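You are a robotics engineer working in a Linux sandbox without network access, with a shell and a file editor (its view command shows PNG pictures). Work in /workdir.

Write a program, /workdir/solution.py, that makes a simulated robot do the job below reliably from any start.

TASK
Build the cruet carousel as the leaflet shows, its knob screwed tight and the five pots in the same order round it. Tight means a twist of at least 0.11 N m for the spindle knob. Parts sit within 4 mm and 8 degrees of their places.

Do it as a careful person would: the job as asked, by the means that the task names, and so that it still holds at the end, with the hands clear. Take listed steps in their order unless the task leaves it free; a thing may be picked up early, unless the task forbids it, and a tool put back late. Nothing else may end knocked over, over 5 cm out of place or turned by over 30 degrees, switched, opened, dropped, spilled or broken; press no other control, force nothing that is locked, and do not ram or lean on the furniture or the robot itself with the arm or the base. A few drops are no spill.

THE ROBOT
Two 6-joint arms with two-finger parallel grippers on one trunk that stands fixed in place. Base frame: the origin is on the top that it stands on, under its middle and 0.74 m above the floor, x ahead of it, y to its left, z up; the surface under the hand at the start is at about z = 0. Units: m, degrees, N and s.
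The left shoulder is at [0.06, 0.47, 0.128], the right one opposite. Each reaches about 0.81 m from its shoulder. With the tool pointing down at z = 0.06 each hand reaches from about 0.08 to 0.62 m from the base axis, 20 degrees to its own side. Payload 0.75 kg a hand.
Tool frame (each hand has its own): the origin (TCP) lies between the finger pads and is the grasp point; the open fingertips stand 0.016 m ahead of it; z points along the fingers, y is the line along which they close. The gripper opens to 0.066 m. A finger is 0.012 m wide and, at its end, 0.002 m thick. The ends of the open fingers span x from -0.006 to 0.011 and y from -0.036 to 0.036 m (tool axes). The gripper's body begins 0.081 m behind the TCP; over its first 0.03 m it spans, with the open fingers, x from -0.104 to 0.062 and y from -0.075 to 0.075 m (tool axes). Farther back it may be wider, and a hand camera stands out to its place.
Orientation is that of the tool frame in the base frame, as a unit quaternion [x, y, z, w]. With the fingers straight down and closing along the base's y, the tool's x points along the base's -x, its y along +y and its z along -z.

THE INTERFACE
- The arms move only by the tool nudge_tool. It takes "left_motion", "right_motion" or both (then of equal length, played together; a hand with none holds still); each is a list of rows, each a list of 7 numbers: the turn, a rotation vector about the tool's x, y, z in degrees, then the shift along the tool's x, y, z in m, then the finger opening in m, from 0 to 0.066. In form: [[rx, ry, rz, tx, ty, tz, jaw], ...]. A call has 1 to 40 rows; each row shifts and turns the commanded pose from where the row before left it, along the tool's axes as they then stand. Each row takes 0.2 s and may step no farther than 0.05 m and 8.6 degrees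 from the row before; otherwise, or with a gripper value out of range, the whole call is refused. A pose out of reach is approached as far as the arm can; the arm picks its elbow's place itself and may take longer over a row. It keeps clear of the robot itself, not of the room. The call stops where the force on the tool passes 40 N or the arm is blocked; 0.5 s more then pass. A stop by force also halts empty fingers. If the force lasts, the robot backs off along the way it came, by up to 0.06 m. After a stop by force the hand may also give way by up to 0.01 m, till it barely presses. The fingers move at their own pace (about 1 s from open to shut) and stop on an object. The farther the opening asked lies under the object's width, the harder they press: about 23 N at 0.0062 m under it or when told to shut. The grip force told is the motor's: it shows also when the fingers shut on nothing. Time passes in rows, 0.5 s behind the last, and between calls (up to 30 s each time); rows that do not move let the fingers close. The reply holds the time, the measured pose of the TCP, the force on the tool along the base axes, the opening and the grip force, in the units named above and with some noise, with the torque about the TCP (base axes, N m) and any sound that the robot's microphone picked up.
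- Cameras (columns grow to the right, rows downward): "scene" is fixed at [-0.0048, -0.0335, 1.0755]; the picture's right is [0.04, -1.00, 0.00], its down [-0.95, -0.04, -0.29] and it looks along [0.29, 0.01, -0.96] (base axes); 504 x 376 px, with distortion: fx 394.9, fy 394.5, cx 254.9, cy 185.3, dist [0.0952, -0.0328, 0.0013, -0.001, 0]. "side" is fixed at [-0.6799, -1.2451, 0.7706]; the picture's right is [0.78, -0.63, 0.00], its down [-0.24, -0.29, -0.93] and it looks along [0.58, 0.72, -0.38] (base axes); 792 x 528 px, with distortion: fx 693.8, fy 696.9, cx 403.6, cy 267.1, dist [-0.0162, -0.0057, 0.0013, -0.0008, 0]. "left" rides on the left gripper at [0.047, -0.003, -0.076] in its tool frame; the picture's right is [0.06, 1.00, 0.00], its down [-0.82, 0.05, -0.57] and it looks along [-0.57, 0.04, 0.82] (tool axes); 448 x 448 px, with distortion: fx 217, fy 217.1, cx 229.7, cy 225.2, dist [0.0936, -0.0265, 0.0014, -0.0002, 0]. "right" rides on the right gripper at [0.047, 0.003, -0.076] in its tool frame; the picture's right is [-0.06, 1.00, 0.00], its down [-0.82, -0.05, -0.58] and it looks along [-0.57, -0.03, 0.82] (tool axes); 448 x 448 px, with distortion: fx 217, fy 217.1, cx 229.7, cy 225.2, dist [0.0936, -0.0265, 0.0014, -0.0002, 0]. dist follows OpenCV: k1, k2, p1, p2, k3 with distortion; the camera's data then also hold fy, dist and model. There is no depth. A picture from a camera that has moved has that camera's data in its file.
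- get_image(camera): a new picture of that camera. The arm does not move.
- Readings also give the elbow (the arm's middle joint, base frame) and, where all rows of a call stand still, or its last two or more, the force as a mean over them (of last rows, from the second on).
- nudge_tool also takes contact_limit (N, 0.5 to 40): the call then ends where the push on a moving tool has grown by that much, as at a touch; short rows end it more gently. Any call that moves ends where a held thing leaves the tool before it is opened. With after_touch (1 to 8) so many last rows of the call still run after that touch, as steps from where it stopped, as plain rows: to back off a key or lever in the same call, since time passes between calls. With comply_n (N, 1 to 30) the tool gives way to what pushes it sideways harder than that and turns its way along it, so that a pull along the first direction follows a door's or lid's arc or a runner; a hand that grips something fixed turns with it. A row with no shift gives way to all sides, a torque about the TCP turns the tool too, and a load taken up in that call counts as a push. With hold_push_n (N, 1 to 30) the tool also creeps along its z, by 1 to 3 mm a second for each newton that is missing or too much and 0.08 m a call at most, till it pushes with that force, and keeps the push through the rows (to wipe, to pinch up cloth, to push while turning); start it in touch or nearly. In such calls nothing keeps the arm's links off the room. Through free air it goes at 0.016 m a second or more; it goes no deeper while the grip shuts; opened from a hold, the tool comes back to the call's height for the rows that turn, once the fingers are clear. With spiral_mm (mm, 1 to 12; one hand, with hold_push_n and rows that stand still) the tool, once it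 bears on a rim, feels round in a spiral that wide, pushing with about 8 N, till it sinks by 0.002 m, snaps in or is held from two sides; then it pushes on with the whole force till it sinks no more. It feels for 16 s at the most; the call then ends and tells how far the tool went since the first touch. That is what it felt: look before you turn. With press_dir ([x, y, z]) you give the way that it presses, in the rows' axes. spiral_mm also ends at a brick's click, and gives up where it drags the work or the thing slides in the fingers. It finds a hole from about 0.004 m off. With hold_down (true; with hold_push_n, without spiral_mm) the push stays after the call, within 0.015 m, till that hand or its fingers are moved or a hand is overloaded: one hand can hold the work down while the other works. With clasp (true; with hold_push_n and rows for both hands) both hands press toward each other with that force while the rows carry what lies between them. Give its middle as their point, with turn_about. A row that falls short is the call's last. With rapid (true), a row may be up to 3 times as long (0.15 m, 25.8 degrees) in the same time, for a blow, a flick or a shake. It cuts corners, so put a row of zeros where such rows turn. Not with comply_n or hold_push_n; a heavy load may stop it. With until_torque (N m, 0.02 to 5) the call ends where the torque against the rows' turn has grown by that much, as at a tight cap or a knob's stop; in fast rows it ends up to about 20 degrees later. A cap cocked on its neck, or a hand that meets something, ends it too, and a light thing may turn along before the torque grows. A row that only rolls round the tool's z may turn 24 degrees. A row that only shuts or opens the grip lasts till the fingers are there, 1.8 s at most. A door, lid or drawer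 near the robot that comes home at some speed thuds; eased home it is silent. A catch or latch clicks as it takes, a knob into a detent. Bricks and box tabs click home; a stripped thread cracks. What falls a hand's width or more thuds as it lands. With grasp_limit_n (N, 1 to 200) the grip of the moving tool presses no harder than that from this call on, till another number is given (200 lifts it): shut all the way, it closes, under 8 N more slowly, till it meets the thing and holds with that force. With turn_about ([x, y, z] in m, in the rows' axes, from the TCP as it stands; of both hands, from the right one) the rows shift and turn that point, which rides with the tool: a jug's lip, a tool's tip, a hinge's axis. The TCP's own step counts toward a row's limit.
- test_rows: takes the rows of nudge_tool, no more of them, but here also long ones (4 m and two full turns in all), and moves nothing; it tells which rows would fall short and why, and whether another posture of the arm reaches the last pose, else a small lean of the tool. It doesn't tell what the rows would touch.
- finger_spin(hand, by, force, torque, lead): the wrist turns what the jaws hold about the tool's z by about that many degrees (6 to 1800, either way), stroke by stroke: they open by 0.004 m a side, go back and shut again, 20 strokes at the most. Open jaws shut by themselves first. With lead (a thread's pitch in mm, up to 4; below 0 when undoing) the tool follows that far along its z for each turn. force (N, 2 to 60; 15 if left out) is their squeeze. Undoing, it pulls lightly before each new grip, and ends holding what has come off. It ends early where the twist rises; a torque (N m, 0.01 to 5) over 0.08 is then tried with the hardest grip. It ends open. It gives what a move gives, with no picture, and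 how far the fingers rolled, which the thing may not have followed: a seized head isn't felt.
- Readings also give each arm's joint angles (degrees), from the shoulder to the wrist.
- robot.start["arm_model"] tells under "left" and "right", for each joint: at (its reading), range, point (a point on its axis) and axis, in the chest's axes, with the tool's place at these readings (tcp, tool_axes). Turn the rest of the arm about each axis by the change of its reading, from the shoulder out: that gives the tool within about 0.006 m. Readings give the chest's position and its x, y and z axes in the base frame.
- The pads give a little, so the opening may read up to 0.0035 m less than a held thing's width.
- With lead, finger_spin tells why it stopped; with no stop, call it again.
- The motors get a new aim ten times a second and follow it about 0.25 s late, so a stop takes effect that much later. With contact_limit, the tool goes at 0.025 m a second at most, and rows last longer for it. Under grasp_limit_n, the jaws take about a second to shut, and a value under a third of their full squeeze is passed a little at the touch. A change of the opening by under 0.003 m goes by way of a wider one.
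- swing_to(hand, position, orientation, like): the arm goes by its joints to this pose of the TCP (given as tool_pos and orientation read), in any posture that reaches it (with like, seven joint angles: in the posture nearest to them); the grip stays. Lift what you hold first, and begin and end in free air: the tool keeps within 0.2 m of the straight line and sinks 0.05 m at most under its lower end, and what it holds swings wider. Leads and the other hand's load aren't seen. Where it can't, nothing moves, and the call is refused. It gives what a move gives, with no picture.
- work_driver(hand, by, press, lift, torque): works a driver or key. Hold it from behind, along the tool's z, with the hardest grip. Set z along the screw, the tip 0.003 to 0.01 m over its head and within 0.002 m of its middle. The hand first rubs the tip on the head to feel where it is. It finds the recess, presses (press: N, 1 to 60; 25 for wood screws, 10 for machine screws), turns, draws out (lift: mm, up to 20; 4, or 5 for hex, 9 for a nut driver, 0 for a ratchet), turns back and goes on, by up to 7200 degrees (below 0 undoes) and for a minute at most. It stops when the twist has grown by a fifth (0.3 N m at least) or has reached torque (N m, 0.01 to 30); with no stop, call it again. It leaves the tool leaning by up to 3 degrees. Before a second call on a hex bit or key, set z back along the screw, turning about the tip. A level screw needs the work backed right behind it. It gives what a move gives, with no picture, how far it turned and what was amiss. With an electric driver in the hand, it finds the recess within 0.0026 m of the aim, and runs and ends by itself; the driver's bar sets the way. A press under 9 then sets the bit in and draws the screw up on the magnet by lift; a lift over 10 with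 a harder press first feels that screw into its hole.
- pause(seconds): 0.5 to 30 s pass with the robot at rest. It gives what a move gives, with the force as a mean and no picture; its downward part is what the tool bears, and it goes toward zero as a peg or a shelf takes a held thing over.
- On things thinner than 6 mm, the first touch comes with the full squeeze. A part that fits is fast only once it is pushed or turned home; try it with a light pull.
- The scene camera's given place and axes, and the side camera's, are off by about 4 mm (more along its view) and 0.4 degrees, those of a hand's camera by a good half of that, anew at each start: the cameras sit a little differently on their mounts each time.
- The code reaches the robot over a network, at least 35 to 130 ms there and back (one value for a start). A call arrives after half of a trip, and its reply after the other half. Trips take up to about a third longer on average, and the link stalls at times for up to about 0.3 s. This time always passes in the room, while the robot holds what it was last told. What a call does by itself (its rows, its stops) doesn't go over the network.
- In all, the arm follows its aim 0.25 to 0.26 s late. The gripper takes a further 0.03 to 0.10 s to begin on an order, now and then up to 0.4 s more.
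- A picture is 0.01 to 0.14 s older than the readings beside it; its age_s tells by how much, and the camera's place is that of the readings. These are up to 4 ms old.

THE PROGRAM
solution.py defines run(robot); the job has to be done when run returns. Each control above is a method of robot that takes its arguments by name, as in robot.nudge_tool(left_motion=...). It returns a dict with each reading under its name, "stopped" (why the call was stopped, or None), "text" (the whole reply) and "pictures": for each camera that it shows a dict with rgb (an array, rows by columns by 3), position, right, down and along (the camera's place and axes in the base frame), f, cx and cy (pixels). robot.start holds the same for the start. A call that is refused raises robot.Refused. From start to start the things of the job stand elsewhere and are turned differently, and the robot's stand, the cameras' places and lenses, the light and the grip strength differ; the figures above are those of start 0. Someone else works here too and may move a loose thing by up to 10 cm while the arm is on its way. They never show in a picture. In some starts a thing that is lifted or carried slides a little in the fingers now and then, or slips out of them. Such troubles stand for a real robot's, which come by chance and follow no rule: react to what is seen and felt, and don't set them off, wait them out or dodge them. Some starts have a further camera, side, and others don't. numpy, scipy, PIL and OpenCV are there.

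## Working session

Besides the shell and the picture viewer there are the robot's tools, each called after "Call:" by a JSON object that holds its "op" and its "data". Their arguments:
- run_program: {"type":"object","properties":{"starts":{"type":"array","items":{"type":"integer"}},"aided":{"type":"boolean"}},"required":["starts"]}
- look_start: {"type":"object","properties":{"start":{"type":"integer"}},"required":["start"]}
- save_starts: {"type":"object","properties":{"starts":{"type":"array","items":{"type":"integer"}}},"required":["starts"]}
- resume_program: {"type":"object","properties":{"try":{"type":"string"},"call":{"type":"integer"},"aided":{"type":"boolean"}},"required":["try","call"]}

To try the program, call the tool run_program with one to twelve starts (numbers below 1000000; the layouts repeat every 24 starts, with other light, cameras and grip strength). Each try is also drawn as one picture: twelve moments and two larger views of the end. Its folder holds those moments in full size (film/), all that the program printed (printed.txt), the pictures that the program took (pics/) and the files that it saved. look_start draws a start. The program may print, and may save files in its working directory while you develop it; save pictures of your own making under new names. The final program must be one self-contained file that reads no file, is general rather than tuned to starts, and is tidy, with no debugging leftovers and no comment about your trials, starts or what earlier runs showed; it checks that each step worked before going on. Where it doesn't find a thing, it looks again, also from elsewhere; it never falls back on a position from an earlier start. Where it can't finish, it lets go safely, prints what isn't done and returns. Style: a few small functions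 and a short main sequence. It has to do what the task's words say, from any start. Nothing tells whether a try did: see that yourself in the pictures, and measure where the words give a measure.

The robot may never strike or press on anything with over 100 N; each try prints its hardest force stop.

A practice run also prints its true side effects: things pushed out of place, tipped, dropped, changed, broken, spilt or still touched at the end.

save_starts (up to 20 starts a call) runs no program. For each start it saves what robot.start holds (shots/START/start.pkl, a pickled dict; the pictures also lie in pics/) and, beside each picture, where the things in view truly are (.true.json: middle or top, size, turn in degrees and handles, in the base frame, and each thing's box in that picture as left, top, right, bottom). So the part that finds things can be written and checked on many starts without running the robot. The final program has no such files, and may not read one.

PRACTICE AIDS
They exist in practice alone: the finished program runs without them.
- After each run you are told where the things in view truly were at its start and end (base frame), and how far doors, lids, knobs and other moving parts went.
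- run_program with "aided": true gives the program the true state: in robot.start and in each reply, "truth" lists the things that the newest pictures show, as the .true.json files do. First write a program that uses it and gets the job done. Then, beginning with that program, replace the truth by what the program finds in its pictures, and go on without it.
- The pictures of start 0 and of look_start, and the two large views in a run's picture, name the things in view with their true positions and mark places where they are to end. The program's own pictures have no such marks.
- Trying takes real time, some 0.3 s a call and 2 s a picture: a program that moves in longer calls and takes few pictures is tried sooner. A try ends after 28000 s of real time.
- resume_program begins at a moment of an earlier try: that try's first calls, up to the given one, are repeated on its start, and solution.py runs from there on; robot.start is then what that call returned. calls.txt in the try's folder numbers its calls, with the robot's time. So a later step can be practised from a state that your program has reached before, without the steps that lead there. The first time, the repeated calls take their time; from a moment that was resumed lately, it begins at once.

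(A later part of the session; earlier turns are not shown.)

```bash
cd /workdir; cat src/h_job.py src/x_log.py
```

```text
# ---------------------------------------------------------------- handling

NEAR = 0.025
THREAD = 2160 * DEG     # the knob's turn from the top of the stud to its seat
PITCH = 1 * MM
STROKE = 145 * DEG      # the wrist turns so far to either side
KNOB_OPENING = 0.047
TIGHT = 0.16            # N m; well over the 0.11 asked for, since the reading is rough


def reach_for(arm, goal):
    """Brings the open hand from above to the pose of a grip."""
    near = tool_at(arm.shoulder, joints_for(arm.shoulder, goal @ shift(z=-NEAR), stretch=True))
    arm.follow(arm.line(near))
    arm.trim(near, 2.5 * MM)
    arm.follow(arm.line(goal), touching=True, contact_limit=20)
    note('pick error', difference(arm.tool, goal))


def pick(world, choice):
    arm, grip, thing = choice.arm, choice.grip, choice.thing
    arm.jaw = grip.opening
    travel(world, arm, joints_for(arm.shoulder, choice.pick @ shift(z=-BACK_OFF), stretch=True))
    confirm(world, look(arm), thing, trusted=True)
    picks = turned_poses(thing.kind, thing.pose) @ grip.pose
    changes = difference(picks, choice.pick)
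    best = np.argmin(norm(changes[:, :3], axis=1))
    note('pick change', changes[best])
    if norm(changes[best, :3]) > 15 * DEG or norm(changes[best, 3:]) > 0.009:
        raise Failed(f'the {thing.kind} has been moved')
    reach_for(arm, picks[best])
    if (arm.tool - picks[best])[Z, 3] > 3.5 * MM:       # the fingertips may stand on the table
        arm.follow(arm.line(shift(z=1 * MM) @ arm.tool), touching=True)
    arm.set_jaw(0)
    note('width', arm.width)
    if not -4 * MM < arm.width - grip.width < 2.5 * MM:
        let_go(arm, grip.opening)
        raise Failed(f'the grip on the {thing.kind} did not take')
    in_hand = inv(arm.tool) @ thing.pose
    arm.carry(thing, shift(y=-in_hand[Y, 3]) @ in_hand)


def let_go(arm, opening):
    """Opens the fingers and draws the hand back along them."""
    if arm.held:
        arm.held.pose = arm.tool @ arm.in_hand
    arm.set_jaw(opening)
    arm.carry(None)
    arm.follow(arm.line(arm.tool @ shift(z=-BACK_OFF), 0.02))


def lookout(world, arm, goal):
    """A posture above the goal; if there is room, to one side, so that the held part does not hide its seat."""
    aside = np.array([0] if arm.held.kind == 'platter' else [0.035, 0.018, 0])
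    height = hover_height(arm.held.kind) + (0.032 if arm.held.kind in POTS else 0.016)
    poses = shift(*-np.outer(goal[:2, X], aside), height) @ goal
    q = joints_for(arm.shoulder, poses, stretch=True)
    room = world.gaps(arm, q, arm.width, arm.load) - norm(tool_at(arm.shoulder, q) - poses, axis=(1, 2))
    return q[np.argmax(np.minimum(room, 0.008) + aside / 100)]


def bring_over(world, arm, seats):
    """Lifts the held part, brings it over one of the seats and looks at both. Gives the tool's pose for the seat."""
    thing, goal = arm.held, None
    lift = arm.line(shift(z=0.03) @ arm.tool)
    for _ in range(4):
        planned, grip = goal, Grip(inv(arm.in_hand), arm.width + 2 * MM, WIDE, 0, (0, 3, 6, 9))
        cost, seat, goal = best_put(world, arm, thing, grip, seats, planned)
        if not np.isfinite(cost):
            raise Failed(f'the {thing.kind} does not go to its place as it is held')
        if planned is not None and np.all(np.abs(difference(goal, planned)) < [0.2] * 3 + [0.012] * 3):
            hover = shift(z=hover_height(thing.kind)) @ goal
            arm.follow(arm.line(hover, 0.008))
            note('before trim', difference(arm.tool, hover))
            if (arm.tool - hover)[Z, 3] < 7 * MM:       # else the part has slid and stands on something
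                arm.trim(goal, 1 * MM)
                note('hover error', difference(arm.tool, hover))
                return goal
            lift = arm.line(shift(z=0.03) @ arm.tool)
        travel(world, arm, lookout(world, arm, goal), lift)
        lift, seats = lift[:0], [seat]
        check_hold(world, arm, seat.holder)
    raise Failed(f'the {thing.kind} or its place keeps moving')


def set_down(world, arm, goal):
    """Lowers the held part; gives by how much it stays too high."""
    arm.follow(arm.line(shift(z=-1 * MM) @ goal, 0.008), touching=True)
    note('put error', difference(arm.tool, goal))
    if (arm.tool - goal)[Z, 3] > 3 * MM:
        arm.follow(arm.line(shift(z=-3 * MM) @ goal, 0.004), touching=True)
        note('put again', difference(arm.tool, goal))
    return (arm.tool - goal)[Z, 3]


def put(world, arm, seats):
    """Takes the held part to one of the seats and lets it go; where it does not go down, it is aimed anew."""
    for allowed in (3 * MM, 3.5 * MM, 7 * MM):
        if set_down(world, arm, bring_over(world, arm, seats)) < allowed:
            return release(arm)
    raise Failed(f'the {arm.held.kind} does not go down into its place')


def slide_on(world, arm, seats):
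    """Lowers the platter down the spindle; where it hangs, it feels for the bore."""
    goal = bring_over(world, arm, seats)
    arm.follow(arm.line(shift(z=0.044) @ goal, 0.005), touching=True)
    note('touch', difference(arm.tool, goal))
    arm.press(5, spiral_mm=3)
    note('end', difference(arm.tool, goal))
    if (arm.tool - goal)[Z, 3] > 0.012:
        arm.follow(arm.line(shift(z=hover_height('platter')) @ goal, 0.008))
        raise Lost(world.one('base'))
    release(arm)


def set_on_stud(world, arm, seats):
    """Lowers the knob onto the stud; where it hangs, it feels for the bore."""
    if set_down(world, arm, bring_over(world, arm, seats)) > 2.5 * MM:
        arm.press(5, spiral_mm=3)
    release(arm)


def find_knob(world, view, knob):
    """Finds the knob on its stud, and with it the carousel's place."""
    pose = shift(z=-min(world.screwed, THREAD) / (2 * np.pi) * PITCH) @ knob.seat.pose
    score, found = fit_near(view, SHAPES['knob'], pose[None], 0.012, 1 * DEG)
    note('knob', score, difference(found, pose))
    if score < 0.4:
        knob.troubles += 1
        if knob.troubles > 3 and world.screwed < STROKE:
            knob.seat = None
        raise Lost(world.one('platter'))
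    world.slide(knob.seat.holder, shift(*(found - pose)[:2, 3]) @ knob.seat.holder.pose)


def knob_grip(arm, knob, tool):
    """The pose nearest to the tool's for turning the knob from above; it leans only at the end of the arm's reach."""
    place = knob.seat.pose[:3, 3] + 21 * MM * UP
    outward = (place - arm.shoulder) * (1, 1, 0)
    lean = np.clip((norm(outward) - 0.53) / HAND, 0, 0.15)
    pose = moved(tool, np.r_[turn_between(tool[:3, Z], lean * outward / norm(outward) - UP), 0, 0, 0])
    pose[:3, 3] = place
    return pose


def reach_knob(world, knob):
    """Brings an open hand round the knob on its stud. Gives that arm."""
    arm = world.nearest_arm(knob.middle)
    x, y, _ = knob.middle - arm.shoulder
    goal, arm.jaw = knob_grip(arm, knob, rot(Z, np.arctan2(y, x)) @ DOWN), KNOB_OPENING
    park(world, world.other(arm))
    travel(world, arm, joints_for(arm.shoulder, goal @ shift(z=-BACK_OFF), stretch=True))
    view = look(arm)
    refit(world, view, knob.seat.holder)
    find_knob(world, view, knob)
    reach_for(arm, knob_grip(arm, knob, goal))
    arm.relax()
    return arm


def regrip(world, arm, knob):
    """Turns the open hand back, centres it on the knob and shuts it."""
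    arm.restore_aim()
    arm.roll(-STROKE - arm.q[5], 23 * DEG)
    find_knob(world, look(arm), knob)
    goal = knob_grip(arm, knob, arm.tool)
    for _ in range(3):
        miss = difference(goal, arm.tool)
        if norm(miss[:3]) > 2 * DEG or norm(miss[3:]) > 4 * MM:
            arm.follow(arm.line(goal), touching=True)
            arm.relax()
    arm.trim(goal, 1 * MM)
    note('centred', difference(arm.tool, goal))
    arm.set_jaw(0)
    probe(arm, knob)
    return arm.width > 0.023


def twist(arm):
    return -np.dot(arm.reply[arm.side + '_torque'], arm.tool[:3, Z])


def twist_tight(arm, idle):
    """Turns on slowly while the knob resists; True once the twist is high enough."""
    twists = []
    while arm.q[5] < STROKE + 15 * DEG and (len(twists) < 4 or 0.03 < np.mean(twists[-4:]) < TIGHT):
        arm.roll(2.5 * DEG, 3 * DEG)
        twists.append(twist(arm) - idle)
    note('twist', idle, list(np.round(twists, 2).tolist()))
    return len(twists) >= 4 and np.mean(twists[-4:]) >= TIGHT


def tighten(world, knob):
    """Screws the knob down stroke by stroke. A high twist before the thread's end counts only if the next grip finds it too."""
    arm, idle, resisted = reach_knob(world, knob), [0.04], False
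    for _ in range(16):
        if not regrip(world, arm, knob):
            break
        start, near_end = arm.q[5], world.screwed + 2 * STROKE > THREAD - 60 * DEG
        stopped = resisted or arm.roll(STROKE - start, 10 * DEG, until_torque=0.05 if near_end else 0.1)['stopped']
        note('stroke', arm.q[5] / DEG, twist(arm), arm.width, (arm.tool[:3, 3] - knob.pose[:3, 3]) / MM, world.screwed / DEG)
        probe(arm, knob)
        if not stopped:
            idle.append(twist(arm))
        resisted, before = bool(stopped) and twist_tight(arm, np.median(idle)), resisted
        world.screwed += arm.q[5] - start
        world.tight = resisted and (before or world.screwed > 0.95 * THREAD)
        arm.set_jaw(KNOB_OPENING)
        if world.tight:
            knob.seat.local = shift(z=-THREAD / (2 * np.pi) * PITCH) @ knob.seat.local
            break
    let_go(arm, KNOB_OPENING)
    knob.pose = knob.seat.pose
    if not world.tight:
        raise Lost(world.one('platter'))


def release(arm):
    let_go(arm, min(arm.width + 0.013, WIDE))


def free_hand(world, arm):
    """After trouble: sets aside what the hand still holds, or notes that it has fallen."""
    thing = arm.held
    if thing:
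        arm.set_jaw(0)
    if thing and arm.width < 2 * MM:
        place = (arm.tool @ arm.in_hand)[:3, 3] * (1, 1, 0)
        arm.carry(None)
        thing.pose = shift(*place + floor_at(world, place) * UP) @ resting_poses(thing.kind)[0][0]
    elif thing:
        back = [Seat(None, thing.pose)] * int(apart(thing.pose, world.one('base').pose) > 0.14)
        put(world, arm, back if thing.kind == 'platter' else back + free_spots(world, thing))


# ---------------------------------------------------------------- the job

FITTING = {'platter': slide_on, 'knob': set_on_stud}
SETBACKS = 30           # so much trouble in all ends the work
PATIENCE = 2400         # and so do so many seconds


def seats_for(world, thing):
    """The free seats for a part; the farther from the arm that brings the rollers, the sooner a fork is taken."""
    kind, base, platter, shoulder = thing.kind, world.one('base'), world.one('platter'), shift(*SHOULDER['left'])
    if kind == 'roller':
        seats = [seat for seat in fork_seats(base)
                 if not any(other is not thing and apart(other.pose, seat.pose) < 0.03 for other in world.all('roller'))]
        if not seats:
            raise Failed('no fork is free')
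        farthest = max(apart(seat.pose, shoulder) for seat in seats)
        return [replace(seat, cost=40 * (farthest - apart(seat.pose, shoulder))) for seat in seats]
    if kind in POTS:
        return [Seat(platter, rot(Z, -around(5)[POTS.index(kind)]) @ first_ring(world).local)]
    holder, height = {'platter': (base, PLATTER_HEIGHT), 'knob': (platter, STUD_HEIGHT - PLATTER_HEIGHT),
                      'lid': (world.fitted('chilli'), LID_HEIGHT)}[kind]
    return [Seat(holder, shift(z=height * MM))]


def first_ring(world):
    """The vinegar's ring. The cruets come first, so they get the rings farthest from the arm that brings the pots."""
    rings = ring_seats(world.one('platter'))
    for k, kind in enumerate(POTS):
        if world.fitted(kind):
            return Seat(None, rot(Z, around(5)[k]) @ world.fitted(kind).seat.local)
    reach = np.array([apart(ring.pose, shift(*SHOULDER['left'])) for ring in rings])
    return rings[np.argmax(reach + np.roll(reach, -1))]


def next_part(world, kind):
    """The loose part of that kind to work on: one that lies on the base, else one that is surely there."""
    if not world.loose(kind):
        search_for(world, kind)
    return min(world.loose(kind), key=lambda thing: (
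        thing.troubles, apart(thing.pose, world.one('base').pose) > 0.1, -min(thing.sightings, 2), thing.pose[Y, 3]))


def advance(world, thing):
    """Makes one move toward fitting the part: to its seat, to a better place, or of what is in its way."""
    if thing.troubles:
        confirm(world, look_at(world, world.nearest_arm(thing.middle), thing.middle, 0.24), thing)
    rough = next_move(world, thing, seats_for(world, thing))
    if thing.kind == 'platter':
        check_seats(world, rough.arm, ['roller'])
    near = joints_for(rough.arm.shoulder, rough.pick)
    confirm(world, look_at(world, rough.arm, rough.thing.middle, 0.26 if thing.kind == 'platter' else 0.19, near), rough.thing)
    seats = seats_for(world, thing)
    choice = next_move(world, thing, seats)
    note('choice', choice.thing.kind, choice.arm.side, choice.cost, choice.grip.width, np.arccos(-choice.pick[Z, Z]) / DEG, choice.seat in seats)
    if (choice.arm, choice.thing) != (rough.arm, rough.thing):
        return
    pick(world, choice)
    if choice.seat not in seats:
        return put(world, choice.arm, [choice.seat])
    FITTING.get(thing.kind, put)(world, choice.arm, [choice.seat])
    thing.seat, thing.pose = choice.seat, choice.seat.pose
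    check_seat(world, choice.arm, thing)
    if not world.wanted(thing.kind):
        world.things = [other for other in world.things if other not in world.loose(thing.kind)]


STEPS = 'roller', 'platter', 'knob', 'vinegar', 'soy', 'pepper', 'salt', 'chilli', 'lid'


def steps_left(world):
    return [kind for kind in STEPS if world.wanted(kind) or kind == 'knob' and not world.tight]


def assemble(world):
    """Works on the first step that is not done, till a last look shows that all are."""
    setbacks, lost = 0, None
    while world.clock < PATIENCE:
        to_do, thing = steps_left(world), None
        checkpoint(world, '%d_%s' % (Spy.calls, (to_do + ['end'])[0]))
        try:
            for arm in world.arms:
                free_hand(world, arm)
            if lost:
                refind(world, lost)
                lost = None
            if not to_do:
                return check_seats(world, world.arms[0], POTS[:-1] + ('lid',))
            if world.wanted(to_do[0]):
                thing = next_part(world, to_do[0])
                advance(world, thing)
            else:
                tighten(world, world.fitted('knob'))
        except (Failed, world.robot.Refused) as trouble:
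            note('TROUBLE', trouble)
            setbacks, lost = setbacks + 1, getattr(trouble, 'thing', lost)
            if thing:
                thing.troubles += 1
                world.troubled.add(thing.kind)
            if setbacks > SETBACKS or isinstance(trouble, Stuck):
                raise
    raise Failed('the work does not get on')


def stand_clear(world):
    """Lowers and lets go what is still held, and parks the hands."""
    for arm in world.arms:
        if arm.held:
            arm.press(3)
            release(arm)
        park(world, arm)


# ---- development only
import pickle, time, traceback
np.set_printoptions(precision=2, suppress=True, linewidth=200)
LOG = []
def note(*a):
    def f(x):
        if isinstance(x, np.ndarray) and x.shape == (6,): return str(x[:3] / DEG) + str(x[3:] / MM)
        return '%.4g' % x if isinstance(x, float) else str(x)
    print('#%d' % Spy.calls, *map(f, a), file=open('notes.txt', 'a'), flush=True)
class Spy:
    calls = 0
    def __init__(s, robot): s.robot, s.start, s.Refused, s.truth, s.world = robot, robot.start, robot.Refused, robot.start.get('truth'), None
    def __getattr__(s, name):
        def call(**kw):
            if Spy.calls > 1000: raise RuntimeError('call cap')
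            r = getattr(s.robot, name)(**kw); Spy.calls += 1
            if 'truth' in r: s.truth = r['truth']
            e = dict(n=Spy.calls, name=name, kw=kw, r=r)
            if s.world:
                e['arms'] = {a.side: dict(read=a.read, aim=a.aim, way=a.way, known=a.aim_known, errors=a.errors.copy(), width=a.width, held=a.held and a.held.kind, in_hand=a.in_hand) for a in s.world.arms}
                e['things'] = [(t.kind, t.pose.copy(), t.fitted) for t in s.world.things]
            with open('log.seq', 'ab') as f: pickle.dump(e, f)
            if r.get('stopped'): note('STOPPED', name, r['stopped'])
            return r
        return call
NAMES={'cruet stand base':'base','roller':'roller','cruet platter':'platter','soy cruet':'soy','vinegar cruet':'vinegar','salt shaker':'salt','pepper shaker':'pepper','chilli pot':'chilli','chilli pot lid':'lid','spindle knob':'knob','cruet carousel leaflet':'leaflet','roller tray':'roller tray','platter tray':'platter tray'}
def true_pose(t):
    k=NAMES[t['name']]; c=t['centre']; yaw=np.radians(t['yaw']); h=t['size'][2]
    if k=='roller': return shift(*c)@rot(2,yaw)@rot(1,np.pi/2)
    if k=='leaflet': return shift(c[0],c[1],0)@rot(2,yaw+np.pi/2)@shift(-0.0965,0,0)
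    if 'tray' in k or k=='platter': yaw+=np.pi/2
    if t['tilt']>60: return shift(*c)@rot(2,yaw)@rot(0,np.pi/2)@shift(z=-h/2)
    T=shift(*c)@rot(2,yaw)@shift(z=-h/2)
    if k in('soy','vinegar'): T=T@shift(x=-0.001)
    return T
ARM_STATE = ('errors', 'sightings', 'lag', 'lag_doubt', 'way', 'jaw', 'in_hand', 'read', 'width', 'aim', 'aim_known', 'turned_at', 'mount')
def checkpoint(world, name):
    note('checkpoint', name, 'cpu %.0f' % time.process_time())
    index = lambda t: None if t is None else world.things.index(t)
    pickle.dump(dict(n=Spy.calls, arms=[{k: getattr(a, k) for k in ARM_STATE} for a in world.arms], held=[index(a.held) for a in world.arms],
                     things=[(t.kind, t.pose, t.sightings, t.seat and (index(t.seat.holder), t.seat.local)) for t in world.things], chance=world.chance, troubled=world.troubled, corner=world.corner, screwed=world.screwed, tight=world.tight), open('ckpt_%s.pkl' % name, 'wb'))
def restored(robot, path):
    c = pickle.load(open(path, 'rb')); robot = robot and Spy(robot); Spy.calls = c['n']
    world = World.__new__(World); world.robot = robot; world.chance = c['chance']; world.corner = c['corner']; world.arms = []; world.missed = None; world.troubled = set(c.get('troubled', ())); world.screwed = c.get('screwed', 0.0); world.tight = c.get('tight', any(k == 'knob' and s for k, _, _, s in c['things']))
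    if robot: robot.world = world
    world.things = [Thing(k, p, None, n) for k, p, n, _ in c['things']]
    for t, (_, _, _, s) in zip(world.things, c['things']): t.seat = s and Seat(world.things[s[0]], s[1])
    for side, state, held in zip(SHOULDER, c['arms'], c['held']):
        a = Arm.__new__(Arm); a.robot, a.side = robot, side; vars(a).update(state); a.reply = robot and robot.start; a.held = None if held is None else world.things[held]; world.arms.append(a)
    return world
PROBE = False
def probe(arm, knob):
    if not PROBE: return
    view = look(arm); s, p = fit_near(view, SHAPES['knob'], (shift(*arm.tool[:2, 3], knob.seat.pose[2, 3] - 0.003))[None], 0.012, 1 * DEG)
    note('probe', s, 'in tool', (inv(arm.tool) @ p @ shift(z=0.021))[:3, 3] / MM, 'w', arm.width)
```

Call:
{"op": "run_program", "data": {"starts": [108], "aided": true}}

```text
start 108: the program ran to its end; ended at 2041 s after 296 calls; force stops 0; side effects: none; picture: runs/029_start108/film.png
truly, at the start (base frame, m): cruet stand base middle [0.354, 0.037, 0.051], turned -89.0 degrees; roller middle [0.574, 0.52, 0.012], turned 103.0 degrees; roller middle [0.344, 0.461, 0.017], turned -113.0 degrees; roller middle [0.364, 0.232, 0.017], turned -179.0 degrees; roller middle [0.41, 0.301, 0.017], turned -133.0 degrees; roller middle [0.081, 0.202, 0.012], turned 3.0 degrees; roller middle [0.461, 0.185, 0.012], turned 105.0 degrees; cruet platter middle [0.411, -0.225, 0.028], turned -90.0 degrees; soy cruet middle [0.644, 0.458, 0.043], turned -53.0 degrees; vinegar cruet middle [0.605, 0.379, 0.043], turned 111.0 degrees; salt shaker middle [0.487, 0.302, 0.037], turned -95.0 degrees; pepper shaker middle [0.329, 0.382, 0.037], turned -34.0 degrees; chilli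 pot middle [0.153, 0.177, 0.023], turned -62.0 degrees; chilli pot lid middle [0.062, -0.226, 0.014], turned -101.0 degrees; spindle knob middle [0.138, -0.133, 0.014], turned 43.0 degrees; roller tray middle [0.371, 0.345, 0.013], turned -90.0 degrees
truly, at the end (base frame, m): cruet stand base middle [0.354, 0.037, 0.051], turned -89.0 degrees; roller middle [0.574, 0.52, 0.012], turned 103.0 degrees; roller middle [0.344, 0.461, 0.017], turned -113.0 degrees; roller middle [0.364, 0.232, 0.017], turned -179.0 degrees; roller middle [0.41, 0.301, 0.017], turned -133.0 degrees; roller middle [0.081, 0.202, 0.012], turned 3.0 degrees; roller middle [0.461, 0.185, 0.012], turned 105.0 degrees; cruet platter middle [0.411, -0.225, 0.028], turned -90.0 degrees; soy cruet middle [0.644, 0.458, 0.043], turned -53.0 degrees; vinegar cruet middle [0.605, 0.381, 0.043], turned 98.0 degrees; salt shaker middle [0.487, 0.302, 0.037], turned -95.0 degrees; pepper shaker middle [0.329, 0.382, 0.037], turned -34.0 degrees; chilli pot middle [0.153, 0.18, 0.023], turned -132.0 degrees; chilli pot lid middle [0.22, 0.047, 0.014], turned 74.0 degrees; spindle knob middle [0.094, -0.093, 0.014], turned -61.0 degrees; roller tray middle [0.371, 0.345, 0.013], turned -90.0 degrees
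Traceback (most recent call last):
  File "solution.py", line 2277, in run
    try: drop(world, kind, lean); note('DROPPED', kind)
         ~~~~^^^^^^^^^^^^^^^^^^^
  File "solution.py", line 2239, in drop
    pick(world, choice)
    ~~~~^^^^^^^^^^^^^^^
  File "solution.py", line 1865, in pick
    raise Failed(f'the grip on the {thing.kind} did not take')
<run_path>.Failed: the grip on the knob did not take
Traceback (most recent call last):
  File "solution.py", line 2277, in run
    try: drop(world, kind, lean); note('DROPPED', kind)
         ~~~~^^^^^^^^^^^^^^^^^^^
  File "solution.py", line 2239, in drop
    pick(world, choice)
    ~~~~^^^^^^^^^^^^^^^
  File "solution.py", line 1858, in pick
    reach_for(arm, picks[best])
    ~~~~~~~~~^^^^^^^^^^^^^^^^^^
  File "solution.py", line 1843, in reach_for
    arm.follow(arm.line(goal), touching=True, contact_limit=20)
    ~~~~~~~~~~^^^^^^^^^^^^^^^^^^^^^^^^^^^^^^^^^^^^^^^^^^^^^^^^^
  File "solution.py", line 435, in follow
    raise Failed(f"the {self.side} arm was stopped: {reply['stopped'] or 'out of reach'}")
<run_path>.Failed: the left arm was stopped: stopped in row 2 (left hand): the force on the tool changed by as much as was asked; the commanded pose now lies on the row's line, as far along as the tool got
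Traceback (most recent call last):
  File "solution.py", line 2277, in run
    try: drop(world, kind, lean); note('DROPPED', kind)
         ~~~~^^^^^^^^^^^^^^^^^^^
  File "solution.py", line 2239, in drop
    pick(world, choice)
    ~~~~^^^^^^^^^^^^^^^
  File "solution.py", line 1858, in pick
    reach_for(arm, picks[best])
    ~~~~~~~~~^^^^^^^^^^^^^^^^^^
  File "solution.py", line 1843, in reach_for
    arm.follow(arm.line(goal), touching=True, contact_limit=20)
    ~~~~~~~~~~^^^^^^^^^^^^^^^^^^^^^^^^^^^^^^^^^^^^^^^^^^^^^^^^^
  File "solution.py", line 435, in follow
    raise Failed(f"the {self.side} arm was stopped: {reply['stopped'] or 'out of reach'}")
<run_path>.Failed: the left arm was stopped: stopped in row 4 (left hand): the force on the tool changed by as much as was asked; the commanded pose now lies on the row's line, as far along as the tool got
```

```bash
cd /workdir; cat nv.sh; cat runs/029_start108/notes.txt | cut -c1-260
```

```text
# nv.sh run start [from] : compact notes
grep -v -e checkpoint -e ' sight ' -e ' cal ' -e 'before trim' runs/$(printf %03d $1)_start$2/notes.txt | awk -v a=${3:-0} -v b=${4:-9999} '{n=substr($1,2)+0} n>=a&&n<=b' | sed -e 's/  */ /g; s/\[ /[/g; s/ \]/]/g; s/missing .*//' | cut -c1-170
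#8 survey [0.78 0.67] [('leaflet', array([573.08,  58.76]), 2), ('base', array([352.85,  34.11]), -28), ('platter', array([ 407.51, -229.92]), -1), ('roller tray', array([371.19, 341.87]), -1), ('platter tray', array([ 366.51, -228.23]), -1)]
#10 sight right 0.8791 554 [-2.67 -2.65  2.6 ][11.37 -3.37 -5.33]
#10 cal 0.1959 1.212 [-1.08 -0.72  0.48  3.03 -0.65  1.54 -0.04  0.03 -0.04 -0.02  0.02] [15.84 -3.58  2.36][-3158.47 -4707.32   -80.23]
#12 sight right 0.8274 562 [-0.21  0.    0.22][ 0.79 -1.34  1.15]
#12 cal 0.2908 1.252 [-1.12 -0.19 -0.36  3.13 -0.5   1.49  0.25 -0.04  0.03  0.04  0.04] [ 22.82 -42.29  -7.07][-5441.79 -6813.19   -43.71]
#14 sight right 0.888 661 [-0.01  0.11 -0.1 ][ 0.69 -0.58  0.13]
#14 cal 0.8761 1.118 [-0.69 -0.22 -0.34  2.79 -0.52  2.42  0.34 -0.04  0.09 -0.04  0.04] [ 42.48 -27.12 -15.89][-3342.04 -7652.51   -38.98]
#16 sight right 0.8417 575 [ 0.07  0.06 -0.45][-0.44 -0.78  0.15]
#16 cal 0.7518 1.098 [-0.63 -0.23 -0.28  2.75 -0.59  2.54  0.4  -0.02  0.09 -0.05  0.04] [ 53.26 -15.72 -40.43][-2825.8  -7530.74    -6.61]
#20 sight left 0.8462 533 [-2.48  3.15 -0.06][-13.34  -7.54   0.6 ]
#20 cal 0.1938 1.58 [-1.06  0.22 -0.29  3.95  0.35 -0.23  0.01 -0.01 -0.06  0.01 -0.  ] [-8.29 -8.85 -4.22][-2301.12 -3966.8     49.51]
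#22 sight left 0.8394 548 [-0.62 -0.78 -0.5 ][-0.55 -0.02 -0.2 ]
#22 cal 0.8167 1.583 [-1.04  0.27 -0.45  3.96  0.95 -0.05  0.2  -0.06  0.03 -0.34 -0.  ] [ 78.46   3.52 -19.88][ -486.56 -6686.99   109.71]
#24 sight left 0.8847 616 [-0.06 -0.02 -0.32][ 0.85  0.79 -0.02]
#24 cal 1.146 1.633 [-1.45  0.33 -0.71  4.08  1.24 -0.91  0.21 -0.06 -0.04 -0.36 -0.01] [ 98.51 -14.58  14.86][ 1890.66 -5671.88   -93.05]
#26 sight left 0.8419 544 [0.21 0.19 0.06][-1.19  0.59 -0.17]
#26 cal 1.268 1.633 [-1.3   0.07 -0.24  4.08  0.92 -0.45  0.14  0.07  0.06 -0.33 -0.  ] [ 82.59 -22.65  -7.42][ 1467.97 -7006.16  -281.48]
#30 sweep left [0.34 0.46 0.  ] 663 ['pepper', 'vinegar', 'roller', 'roller'] missing ['soy', 'salt', 'chilli', 'lid', 'knob', 'roller']
#32 sweep left [0.57 0.45 0.  ] 624 ['vinegar', 'salt', 'roller', 'roller'] missing ['soy', 'chilli', 'lid', 'knob', 'roller']
#34 sweep left [0.38 0.18 0.  ] 567 ['salt', 'roller', 'roller', 'roller'] missing ['soy', 'chilli', 'lid', 'knob']
#36 sweep left [0.14 0.19 0.  ] 511 ['soy', 'roller', 'roller'] missing ['chilli', 'lid', 'knob']
#38 sweep left [0.43 0.   0.02] 464 [] missing ['chilli', 'lid', 'knob']
#41 sweep right [ 0.44 -0.25  0.01] 407 [] missing ['chilli', 'lid', 'knob']
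#43 sweep right [ 0.22 -0.28  0.  ] 347 ['knob'] missing ['chilli', 'lid']
#45 sweep right [ 0.64 -0.32  0.  ] 302 [] missing ['chilli', 'lid']
#47 sweep right [ 0.14 -0.07  0.  ] 267 ['chilli', 'knob'] missing ['soy', 'lid']
#49 sweep right [ 0.09 -0.24  0.  ] 248 ['lid', 'knob'] missing ['soy']
#51 sweep right [ 0.13 -0.34  0.  ] 231 ['lid'] missing ['soy']
#53 sweep right [ 0.4  -0.41  0.  ] 209 [] missing ['soy']
#55 sweep right [ 0.55 -0.17  0.  ] 194 [] missing ['soy']
#57 sweep right [ 0.29 -0.01  0.02] 186 [] missing ['soy']
#60 sweep left [0.22 0.33 0.  ] 162 ['chilli', 'pepper', 'roller', 'roller', 'roller', 'roller', 'roller'] missing ['soy']
#62 sweep left [0.64 0.46 0.  ] 127 ['vinegar', 'soy', 'roller'] missing []
#67 pick change [ 0.01 -0.01  2.82][ 1.33  0.07 -0.16]
#69 pick error [-0.01 -0.   -0.16][ 0.4  -1.33  0.44]
#70 width 0.0283
#70 drop from [0.17 0.   0.1 ] 3
#72 DROPPED knob
#72 checkpoint 72_knob cpu 44
#76 TROUBLE the knob is not where it was [([0.094, -0.094, 0.014], 180)]
#76 checkpoint 76_knob cpu 49
#76 state knob [ 92.2  -96.1   20.88] tilt 179.9 [([0.094, -0.094, 0.014], 180)]
#76 TROUBLE no grip on the knob is free [([0.094, -0.094, 0.014], 180)]
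#76 checkpoint 76_knob cpu 96
#79 state knob [ 92.36 -99.14  20.84] tilt 179.9 [([0.094, -0.094, 0.014], 180)]
#79 TROUBLE no grip on the knob is free [([0.094, -0.094, 0.014], 180)]
#79 checkpoint 79_knob cpu 132
#81 state knob [ 93.58 -99.2   20.8 ] tilt 179.9 [([0.094, -0.094, 0.014], 180)]
#81 TROUBLE no grip on the knob is free [([0.094, -0.094, 0.014], 180)]
#81 checkpoint 81_knob cpu 172
#83 state knob [ 94.05 -99.13  20.72] tilt 179.9 [([0.094, -0.094, 0.014], 180)]
#83 TROUBLE no grip on the knob is free [([0.094, -0.094, 0.014], 180)]
#83 checkpoint 83_knob cpu 228
#85 state knob [ 93.28 -98.95  20.67] tilt 179.8 [([0.094, -0.094, 0.014], 180)]
#85 TROUBLE no grip on the knob is free [([0.094, -0.094, 0.014], 180)]
#85 checkpoint 85_knob cpu 280
#87 state knob [ 93.77 -99.19  20.64] tilt 179.8 [([0.094, -0.094, 0.014], 180)]
#87 TROUBLE no grip on the knob is free [([0.094, -0.094, 0.014], 180)]
#87 checkpoint 87_knob cpu 332
#89 state knob [ 93.42 -99.3   20.58] tilt 179.7 [([0.094, -0.094, 0.014], 180)]
#89 TROUBLE no grip on the knob is free [([0.094, -0.094, 0.014], 180)]
#89 checkpoint 89_knob cpu 382
#91 state knob [ 95.07 -99.41  20.51] tilt 179.6 [([0.094, -0.094, 0.014], 180)]
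#91 TROUBLE no grip on the knob is free [([0.094, -0.094, 0.014], 180)]
#91 checkpoint 91_knob cpu 425
#93 state knob [ 93.55 -98.61  20.45] tilt 179.6 [([0.094, -0.094, 0.014], 180)]
#93 TROUBLE no grip on the knob is free [([0.094, -0.094, 0.014], 180)]
#97 pick change [-0.08  0.03 -2.82][-0.12  2.94  0.36]
#99 pick error [-0.04  0.21 -0.17][ 0.42 -0.98  1.44]
#100 width 0.0143
#100 drop from [0.17 0.   0.1 ] 3
#103 DROPPED lid
#103 checkpoint 103_lid cpu 478
#108 TROUBLE the lid is not where it was [([0.218, 0.026, 0.014], 133)]
#108 checkpoint 108_lid cpu 482
#108 state lid [213.45  24.25  18.23] tilt 125.5 [([0.218, 0.026, 0.014], 133)]
#111 refit base 0.9183 367 [ 0.11 -0.04 -0.31][-0.48  0.26 -0.47]
#111 state lid [217.7   20.37  15.11] tilt 126.3 [([0.218, 0.026, 0.014], 133)]
#111 choice lid right 36.55 0.047 26.45 False
#113 refit base 0.8958 480 [-0.18  0.14 -0.06][-0.51  0.02  0.04]
#113 pick change [62.15 75.69  8.85][-1.74  1.68 -5.99]
#113 TROUBLE the lid has been moved [([0.218, 0.026, 0.014], 133)]
#113 checkpoint 113_lid cpu 608
#116 state lid [219.98  17.45  12.32] tilt 133.6 [([0.218, 0.026, 0.014], 133)]
#116 TROUBLE no grip on the lid is free [([0.218, 0.026, 0.014], 133)]
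#116 checkpoint 116_lid cpu 634
#118 state lid [221.23  17.16  11.33] tilt 133.9 [([0.218, 0.026, 0.014], 133)]
#118 TROUBLE no grip on the lid is free [([0.218, 0.026, 0.014], 133)]
#118 checkpoint 118_lid cpu 661
#120 refit base 0.8716 366 [ 0.2  -0.01 -0.  ][ 1.73 -0.29  0.39]
#120 state lid [221.28  17.11  11.09] tilt 134.3 [([0.218, 0.026, 0.014], 133)]
#120 TROUBLE no grip on the lid is free [([0.218, 0.026, 0.014], 133)]
#120 checkpoint 120_lid cpu 692
#122 state lid [221.06  16.99  10.6 ] tilt 134.3 [([0.218, 0.026, 0.014], 133)]
#122 TROUBLE no grip on the lid is free [([0.218, 0.026, 0.014], 133)]
#122 checkpoint 122_lid cpu 712
#124 state lid [221.15  17.1   10.7 ] tilt 134 [([0.218, 0.026, 0.014], 133)]
#124 TROUBLE no grip on the lid is free [([0.218, 0.026, 0.014], 133)]
#124 checkpoint 124_lid cpu 740
#126 state lid [220.9   17.06  10.87] tilt 133.8 [([0.218, 0.026, 0.014], 133)]
#126 TROUBLE no grip on the lid is free [([0.218, 0.026, 0.014], 133)]
#126 checkpoint 126_lid cpu 766
#128 state lid [221.43  16.6   11.35] tilt 134.2 [([0.218, 0.026, 0.014], 133)]
#128 TROUBLE no grip on the lid is free [([0.218, 0.026, 0.014], 133)]
#128 checkpoint 128_lid cpu 791
#130 state lid [221.02  17.22  10.69] tilt 134 [([0.218, 0.026, 0.014], 133)]
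#130 TROUBLE no grip on the lid is free [([0.218, 0.026, 0.014], 133)]
#135 pick change [-0.13  0.03  2.06][ 0.83 -0.4   0.16]
#137 pick error [-0.07  0.23  0.11][-0.24 -0.02  1.34]
#138 width 0.0286
#140 checkpoint 140_knob cpu 829
#142 state knob [ 93.81 -98.08  20.87] tilt 179.6 [([0.094, -0.094, 0.014], 180)]
#142 TROUBLE no grip on the knob is free [([0.094, -0.094, 0.014], 180)]
#142 checkpoint 142_knob cpu 880
#144 state knob [ 93.1  -98.99  21.02] tilt 179.6 [([0.094, -0.094, 0.014], 180)]
#144 TROUBLE no grip on the knob is free [([0.094, -0.094, 0.014], 180)]
#144 checkpoint 144_knob cpu 932
#146 state knob [ 93.09 -98.87  21.18] tilt 179.6 [([0.094, -0.094, 0.014], 180)]
#146 TROUBLE no grip on the knob is free [([0.094, -0.094, 0.014], 180)]
#146 checkpoint 146_knob cpu 984
#148 state knob [ 93.08 -98.61  21.29] tilt 179.6 [([0.094, -0.094, 0.014], 180)]
#148 TROUBLE no grip on the knob is free [([0.094, -0.094, 0.014], 180)]
#148 checkpoint 148_knob cpu 1036
#150 state knob [ 93.07 -98.25  21.61] tilt 179.6 [([0.094, -0.094, 0.014], 180)]
#150 TROUBLE no grip on the knob is free [([0.094, -0.094, 0.014], 180)]
#150 checkpoint 150_knob cpu 1091
#152 state knob [ 93.01 -98.38  21.81] tilt 179.6 [([0.094, -0.094, 0.014], 180)]
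#152 TROUBLE no grip on the knob is free [([0.094, -0.094, 0.014], 180)]
#152 checkpoint 152_knob cpu 1145
#154 state knob [ 92.91 -98.78  21.98] tilt 179.6 [([0.094, -0.094, 0.014], 180)]
#154 TROUBLE no grip on the knob is free [([0.094, -0.094, 0.014], 180)]
#154 checkpoint 154_knob cpu 1203
#156 state knob [ 93.31 -98.85  22.2 ] tilt 179.6 [([0.094, -0.094, 0.014], 180)]
#156 TROUBLE no grip on the knob is free [([0.094, -0.094, 0.014], 180)]
#156 checkpoint 156_knob cpu 1264
#158 state knob [ 93.03 -98.71  22.34] tilt 179.6 [([0.094, -0.094, 0.014], 180)]
#158 TROUBLE no grip on the knob is free [([0.094, -0.094, 0.014], 180)]
#158 checkpoint 158_knob cpu 1320
#160 state knob [ 92.69 -99.03  22.39] tilt 179.5 [([0.094, -0.094, 0.014], 180)]
#160 TROUBLE no grip on the knob is free [([0.094, -0.094, 0.014], 180)]
#163 refit base 0.8774 416 [ 0.08 -0.12 -0.06][-0.65 -0.97 -0.91]
#165 refit base 0.751 482 [ 0.29 -0.19 -0.13][-0.14  1.75  0.27]
#165 pick change [2.57 2.   1.16][ 3.12 -0.77 -2.06]
#167 STOPPED nudge_tool stopped in row 2 (left hand): the force on the tool changed by as much as was asked; the commanded pose now lies on the row's line, as far along as the tool got
#167 checkpoint 167_lid cpu 1378
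#170 refit base 0.9031 423 [ 0.11 -0.28  0.24][0.66 0.01 1.16]
#170 state lid [218.65  20.78  14.4 ] tilt 128.6 [([0.218, 0.026, 0.014], 133)]
#170 TROUBLE no grip on the lid is free [([0.218, 0.026, 0.014], 133)]
#170 checkpoint 170_lid cpu 1396
#172 refit base 0.9021 429 [ 0.11 -0.17  0.02][-0.21 -0.08  0.89]
#172 state lid [219.06  19.86  12.11] tilt 119.8 [([0.218, 0.026, 0.014], 133)]
#172 TROUBLE no grip on the lid is free [([0.218, 0.026, 0.014], 133)]
#172 checkpoint 172_lid cpu 1412
#174 refit base 0.9034 435 [ 0.14 -0.17 -0.01][ 0.25 -0.04  0.26]
#174 state lid [219.64  19.5   10.37] tilt 118.7 [([0.218, 0.026, 0.014], 133)]
#174 TROUBLE no grip on the lid is free [([0.218, 0.026, 0.014], 133)]
#174 checkpoint 174_lid cpu 1426
#176 refit base 0.8935 460 [ 0.11 -0.22 -0.  ][-0.03  0.11  0.54]
#176 state lid [219.43  19.63   9.78] tilt 120.9 [([0.218, 0.026, 0.014], 133)]
#176 TROUBLE no grip on the lid is free [([0.218, 0.026, 0.014], 133)]
#176 checkpoint 176_lid cpu 1442
#178 refit base 0.906 436 [ 0.11 -0.18 -0.01][-0.49  0.01  0.43]
#178 state lid [219.09  19.62   9.51] tilt 119.9 [([0.218, 0.026, 0.014], 133)]
#178 TROUBLE no grip on the lid is free [([0.218, 0.026, 0.014], 133)]
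#178 checkpoint 178_lid cpu 1460
#180 refit base 0.8907 439 [ 0.07 -0.2   0.02][ 0.46 -0.5   1.04]
#180 state lid [219.52  18.95   9.16] tilt 120 [([0.218, 0.026, 0.014], 133)]
#180 TROUBLE no grip on the lid is free [([0.218, 0.026, 0.014], 133)]
#180 checkpoint 180_lid cpu 1482
#182 refit base 0.9099 444 [ 0.29 -0.18 -0.  ][-0.21  0.84 -0.87]
#182 state lid [219.3   20.06   8.5 ] tilt 120.7 [([0.218, 0.026, 0.014], 133)]
#182 TROUBLE no grip on the lid is free [([0.218, 0.026, 0.014], 133)]
#182 checkpoint 182_lid cpu 1511
#184 refit base 0.9192 433 [ 0.11 -0.23 -0.01][ 0.35 -0.45  0.92]
#184 state lid [219.63  19.46   8.58] tilt 121.1 [([0.218, 0.026, 0.014], 133)]
#184 TROUBLE no grip on the lid is free [([0.218, 0.026, 0.014], 133)]
#184 checkpoint 184_lid cpu 1538
#186 refit base 0.9055 434 [ 0.17 -0.22 -0.04][-0.46  0.1   0.65]
#186 state lid [219.35  19.47   8.55] tilt 119.2 [([0.218, 0.026, 0.014], 133)]
#186 TROUBLE no grip on the lid is free [([0.218, 0.026, 0.014], 133)]
#186 checkpoint 186_lid cpu 1564
#188 refit base 0.8993 437 [ 0.14 -0.19  0.04][ 0.29  0.09 -0.09]
#188 state lid [219.43  19.71   8.48] tilt 120.4 [([0.218, 0.026, 0.014], 133)]
#188 TROUBLE no grip on the lid is free [([0.218, 0.026, 0.014], 133)]
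#192 pick change [ 0.1   0.04 -1.02][ 0.49 -1.57 -0.32]
#194 pick error [ 0.06 -0.18 -0.35][-1.22  0.11  1.16]
#195 width 0.0438
#195 drop from [0.17 0.   0.1 ] 3
#197 DROPPED chilli
#197 checkpoint 197_chilli cpu 1606
#200 TROUBLE the chilli is not where it was [([0.184, 0.01, 0.023], 90)]
#200 checkpoint 200_chilli cpu 1608
#200 state chilli [184.77   6.75  24.29] tilt 88.66 [([0.184, 0.01, 0.023], 90)]
#202 state chilli [184.02   2.26  26.16] tilt 88.05 [([0.184, 0.01, 0.023], 90)]
#202 choice chilli left 9.057 0.046 38.59 True
#204 pick change [-48.45 166.92  37.21][ 23.57  13.82 -14.85]
#204 TROUBLE the chilli has been moved [([0.184, 0.01, 0.023], 90)]
#204 checkpoint 204_chilli cpu 1632
#206 state chilli [183.08   6.72  21.2 ] tilt 92.31 [([0.184, 0.01, 0.023], 90)]
#209 state chilli [181.96   6.74  23.86] tilt 89.41 [([0.184, 0.01, 0.023], 90)]
#209 choice chilli left 12.31 0.046 41.05 True
#209 MOVED chilli
#209 checkpoint 209_chilli cpu 1693
#212 state chilli [181.94   5.2   20.66] tilt 90.43 [([0.184, 0.01, 0.023], 90)]
#214 state chilli [183.23   6.02  21.34] tilt 89 [([0.184, 0.01, 0.023], 90)]
#214 choice chilli left 10.92 0.046 39.23 True
#216 pick change [-49.39 167.96 -36.77][25.87  5.2  -9.24]
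#216 TROUBLE the chilli has been moved [([0.184, 0.01, 0.023], 90)]
#216 checkpoint 216_chilli cpu 1739
#218 state chilli [182.96   6.53  19.93] tilt 91.77 [([0.184, 0.01, 0.023], 90)]
#220 refit base 0.8815 211 [ 0.44 -0.07  0.13][ 0.97  1.34 -1.59]
#220 state chilli [183.05   6.25  19.87] tilt 90.09 [([0.184, 0.01, 0.023], 90)]
#220 choice chilli left 15.85 0.046 40.91 False
#222 pick change [-21.67  74.12 162.44][24.11 13.61  0.62]
#222 TROUBLE the chilli has been moved [([0.184, 0.01, 0.023], 90)]
#222 checkpoint 222_chilli cpu 1847
#224 state chilli [182.97   6.69  18.93] tilt 91.55 [([0.184, 0.01, 0.023], 90)]
#227 refit base 0.8783 411 [-0.15 -0.05 -0.39][-0.92 -3.32 -0.36]
#227 state chilli [182.77   5.67  18.2 ] tilt 90.61 [([0.184, 0.01, 0.023], 90)]
#227 choice chilli left 39.85 0.046 4.004 False
#227 MOVED chilli
#227 checkpoint 227_chilli cpu 1909
#230 state chilli [183.01   4.96  16.57] tilt 90.17 [([0.184, 0.01, 0.023], 90)]
#233 state chilli [182.5    5.83  17.32] tilt 92.27 [([0.184, 0.01, 0.023], 90)]
#233 choice chilli left 38.35 0.046 4.415 False
#233 MOVED chilli
#233 checkpoint 233_chilli cpu 1967
#236 state chilli [182.35   5.05  17.81] tilt 90.42 [([0.184, 0.01, 0.023], 90)]
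#239 refit base 0.8897 399 [-0.1   0.08  0.02][-0.37  0.37 -0.37]
#239 state chilli [182.72   6.22  18.33] tilt 91.66 [([0.184, 0.01, 0.023], 90)]
#239 choice chilli right 35.7 0.046 2.89 False
#241 refit base 0.8339 566 [-0.02 -0.04  0.16][ 0.87 -0.11  0.2 ]
#241 pick change [-0.06  2.49  0.24][1.71 0.03 1.13]
#243 pick error [ 0.09  0.34 -0.17][-1.23  0.14  0.96]
#244 width 0.0428
#246 held chilli 0.6416 [-0.01  0.35  1.27][-0.44 -0.45 -4.07]
#247 before trim [-0.21  0.27 -0.2 ][-0.43 -0.27 -0.21]
#247 hover error [-0.21  0.27 -0.2 ][-0.43 -0.27 -0.21]
#248 put error [-0.21  0.27  0.29][-1.53 -1.27  0.74]
#250 MOVED chilli
#250 checkpoint 250_chilli cpu 2022
#252 state chilli [128.05 -19.81  23.93] tilt 88.94 [([0.129, -0.016, 0.023], 91)]
#254 state chilli [127.82 -20.67  24.41] tilt 85.94 [([0.129, -0.016, 0.023], 91)]
#254 choice chilli right 11.99 0.046 55.94 True
#256 pick change [2.13 2.12 1.08][-3.08  5.58 -2.6 ]
#259 pick error [-0.9   0.37 -0.33][-0.99 -1.08 -0.84]
#260 width 0.0435
#262 held chilli 0.4123 [-0.86  1.13 -0.52][-1.74 -0.33 -1.5 ]
#263 before trim [-0.67  0.24  0.49][-2.12 -1.38 -3.06]
#266 hover error [-0.32  0.56  0.39][ 0.1   0.35 -2.27]
#267 put error [0.07 0.51 0.27][-2.4   0.94  3.6 ]
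#268 put again [0.02 0.12 0.01][-0.23  0.09 -2.37]
#272 RECOVERED chilli [([0.153, 0.18, 0.023], 180)]
#277 pick change [ 0.11  0.31 -3.46][ 0.65 -0.4   0.5 ]
#279 STOPPED nudge_tool stopped in row 4 (left hand): the force on the tool changed by as much as was asked; the commanded pose now lies on the row's line, as far along as the tool got
#279 checkpoint 279_vinegar cpu 2090
#279 state vinegar [602.85 374.08  29.91] tilt 0.1224 [([0.605, 0.379, 0.043], 0)]
#281 state vinegar [601.49 374.89  29.74] tilt 0.1053 [([0.605, 0.379, 0.043], 0)]
#281 choice vinegar left -0.4989 0.046 0.1053 True
#284 pick change [0.01 0.2  4.41][ 1.53 -1.27  0.27]
#286 pick error [-0.16  0.05  0.05][0.81 0.65 1.62]
#287 width 0.0445
#289 held vinegar 0.613 [ 0.27 -1.04  0.01][-1.56  0.5   1.55]
#290 before trim [-0.05  0.45  0.07][-0.12  0.16 -6.57]
#290 hover error [-0.05  0.45  0.07][-0.12  0.16 -6.57]
#291 put error [-0.04 -0.15 -0.02][ 0.12 -0.65 -0.78]
#295 RECOVERED vinegar [([0.605, 0.381, 0.043], 0)]
```

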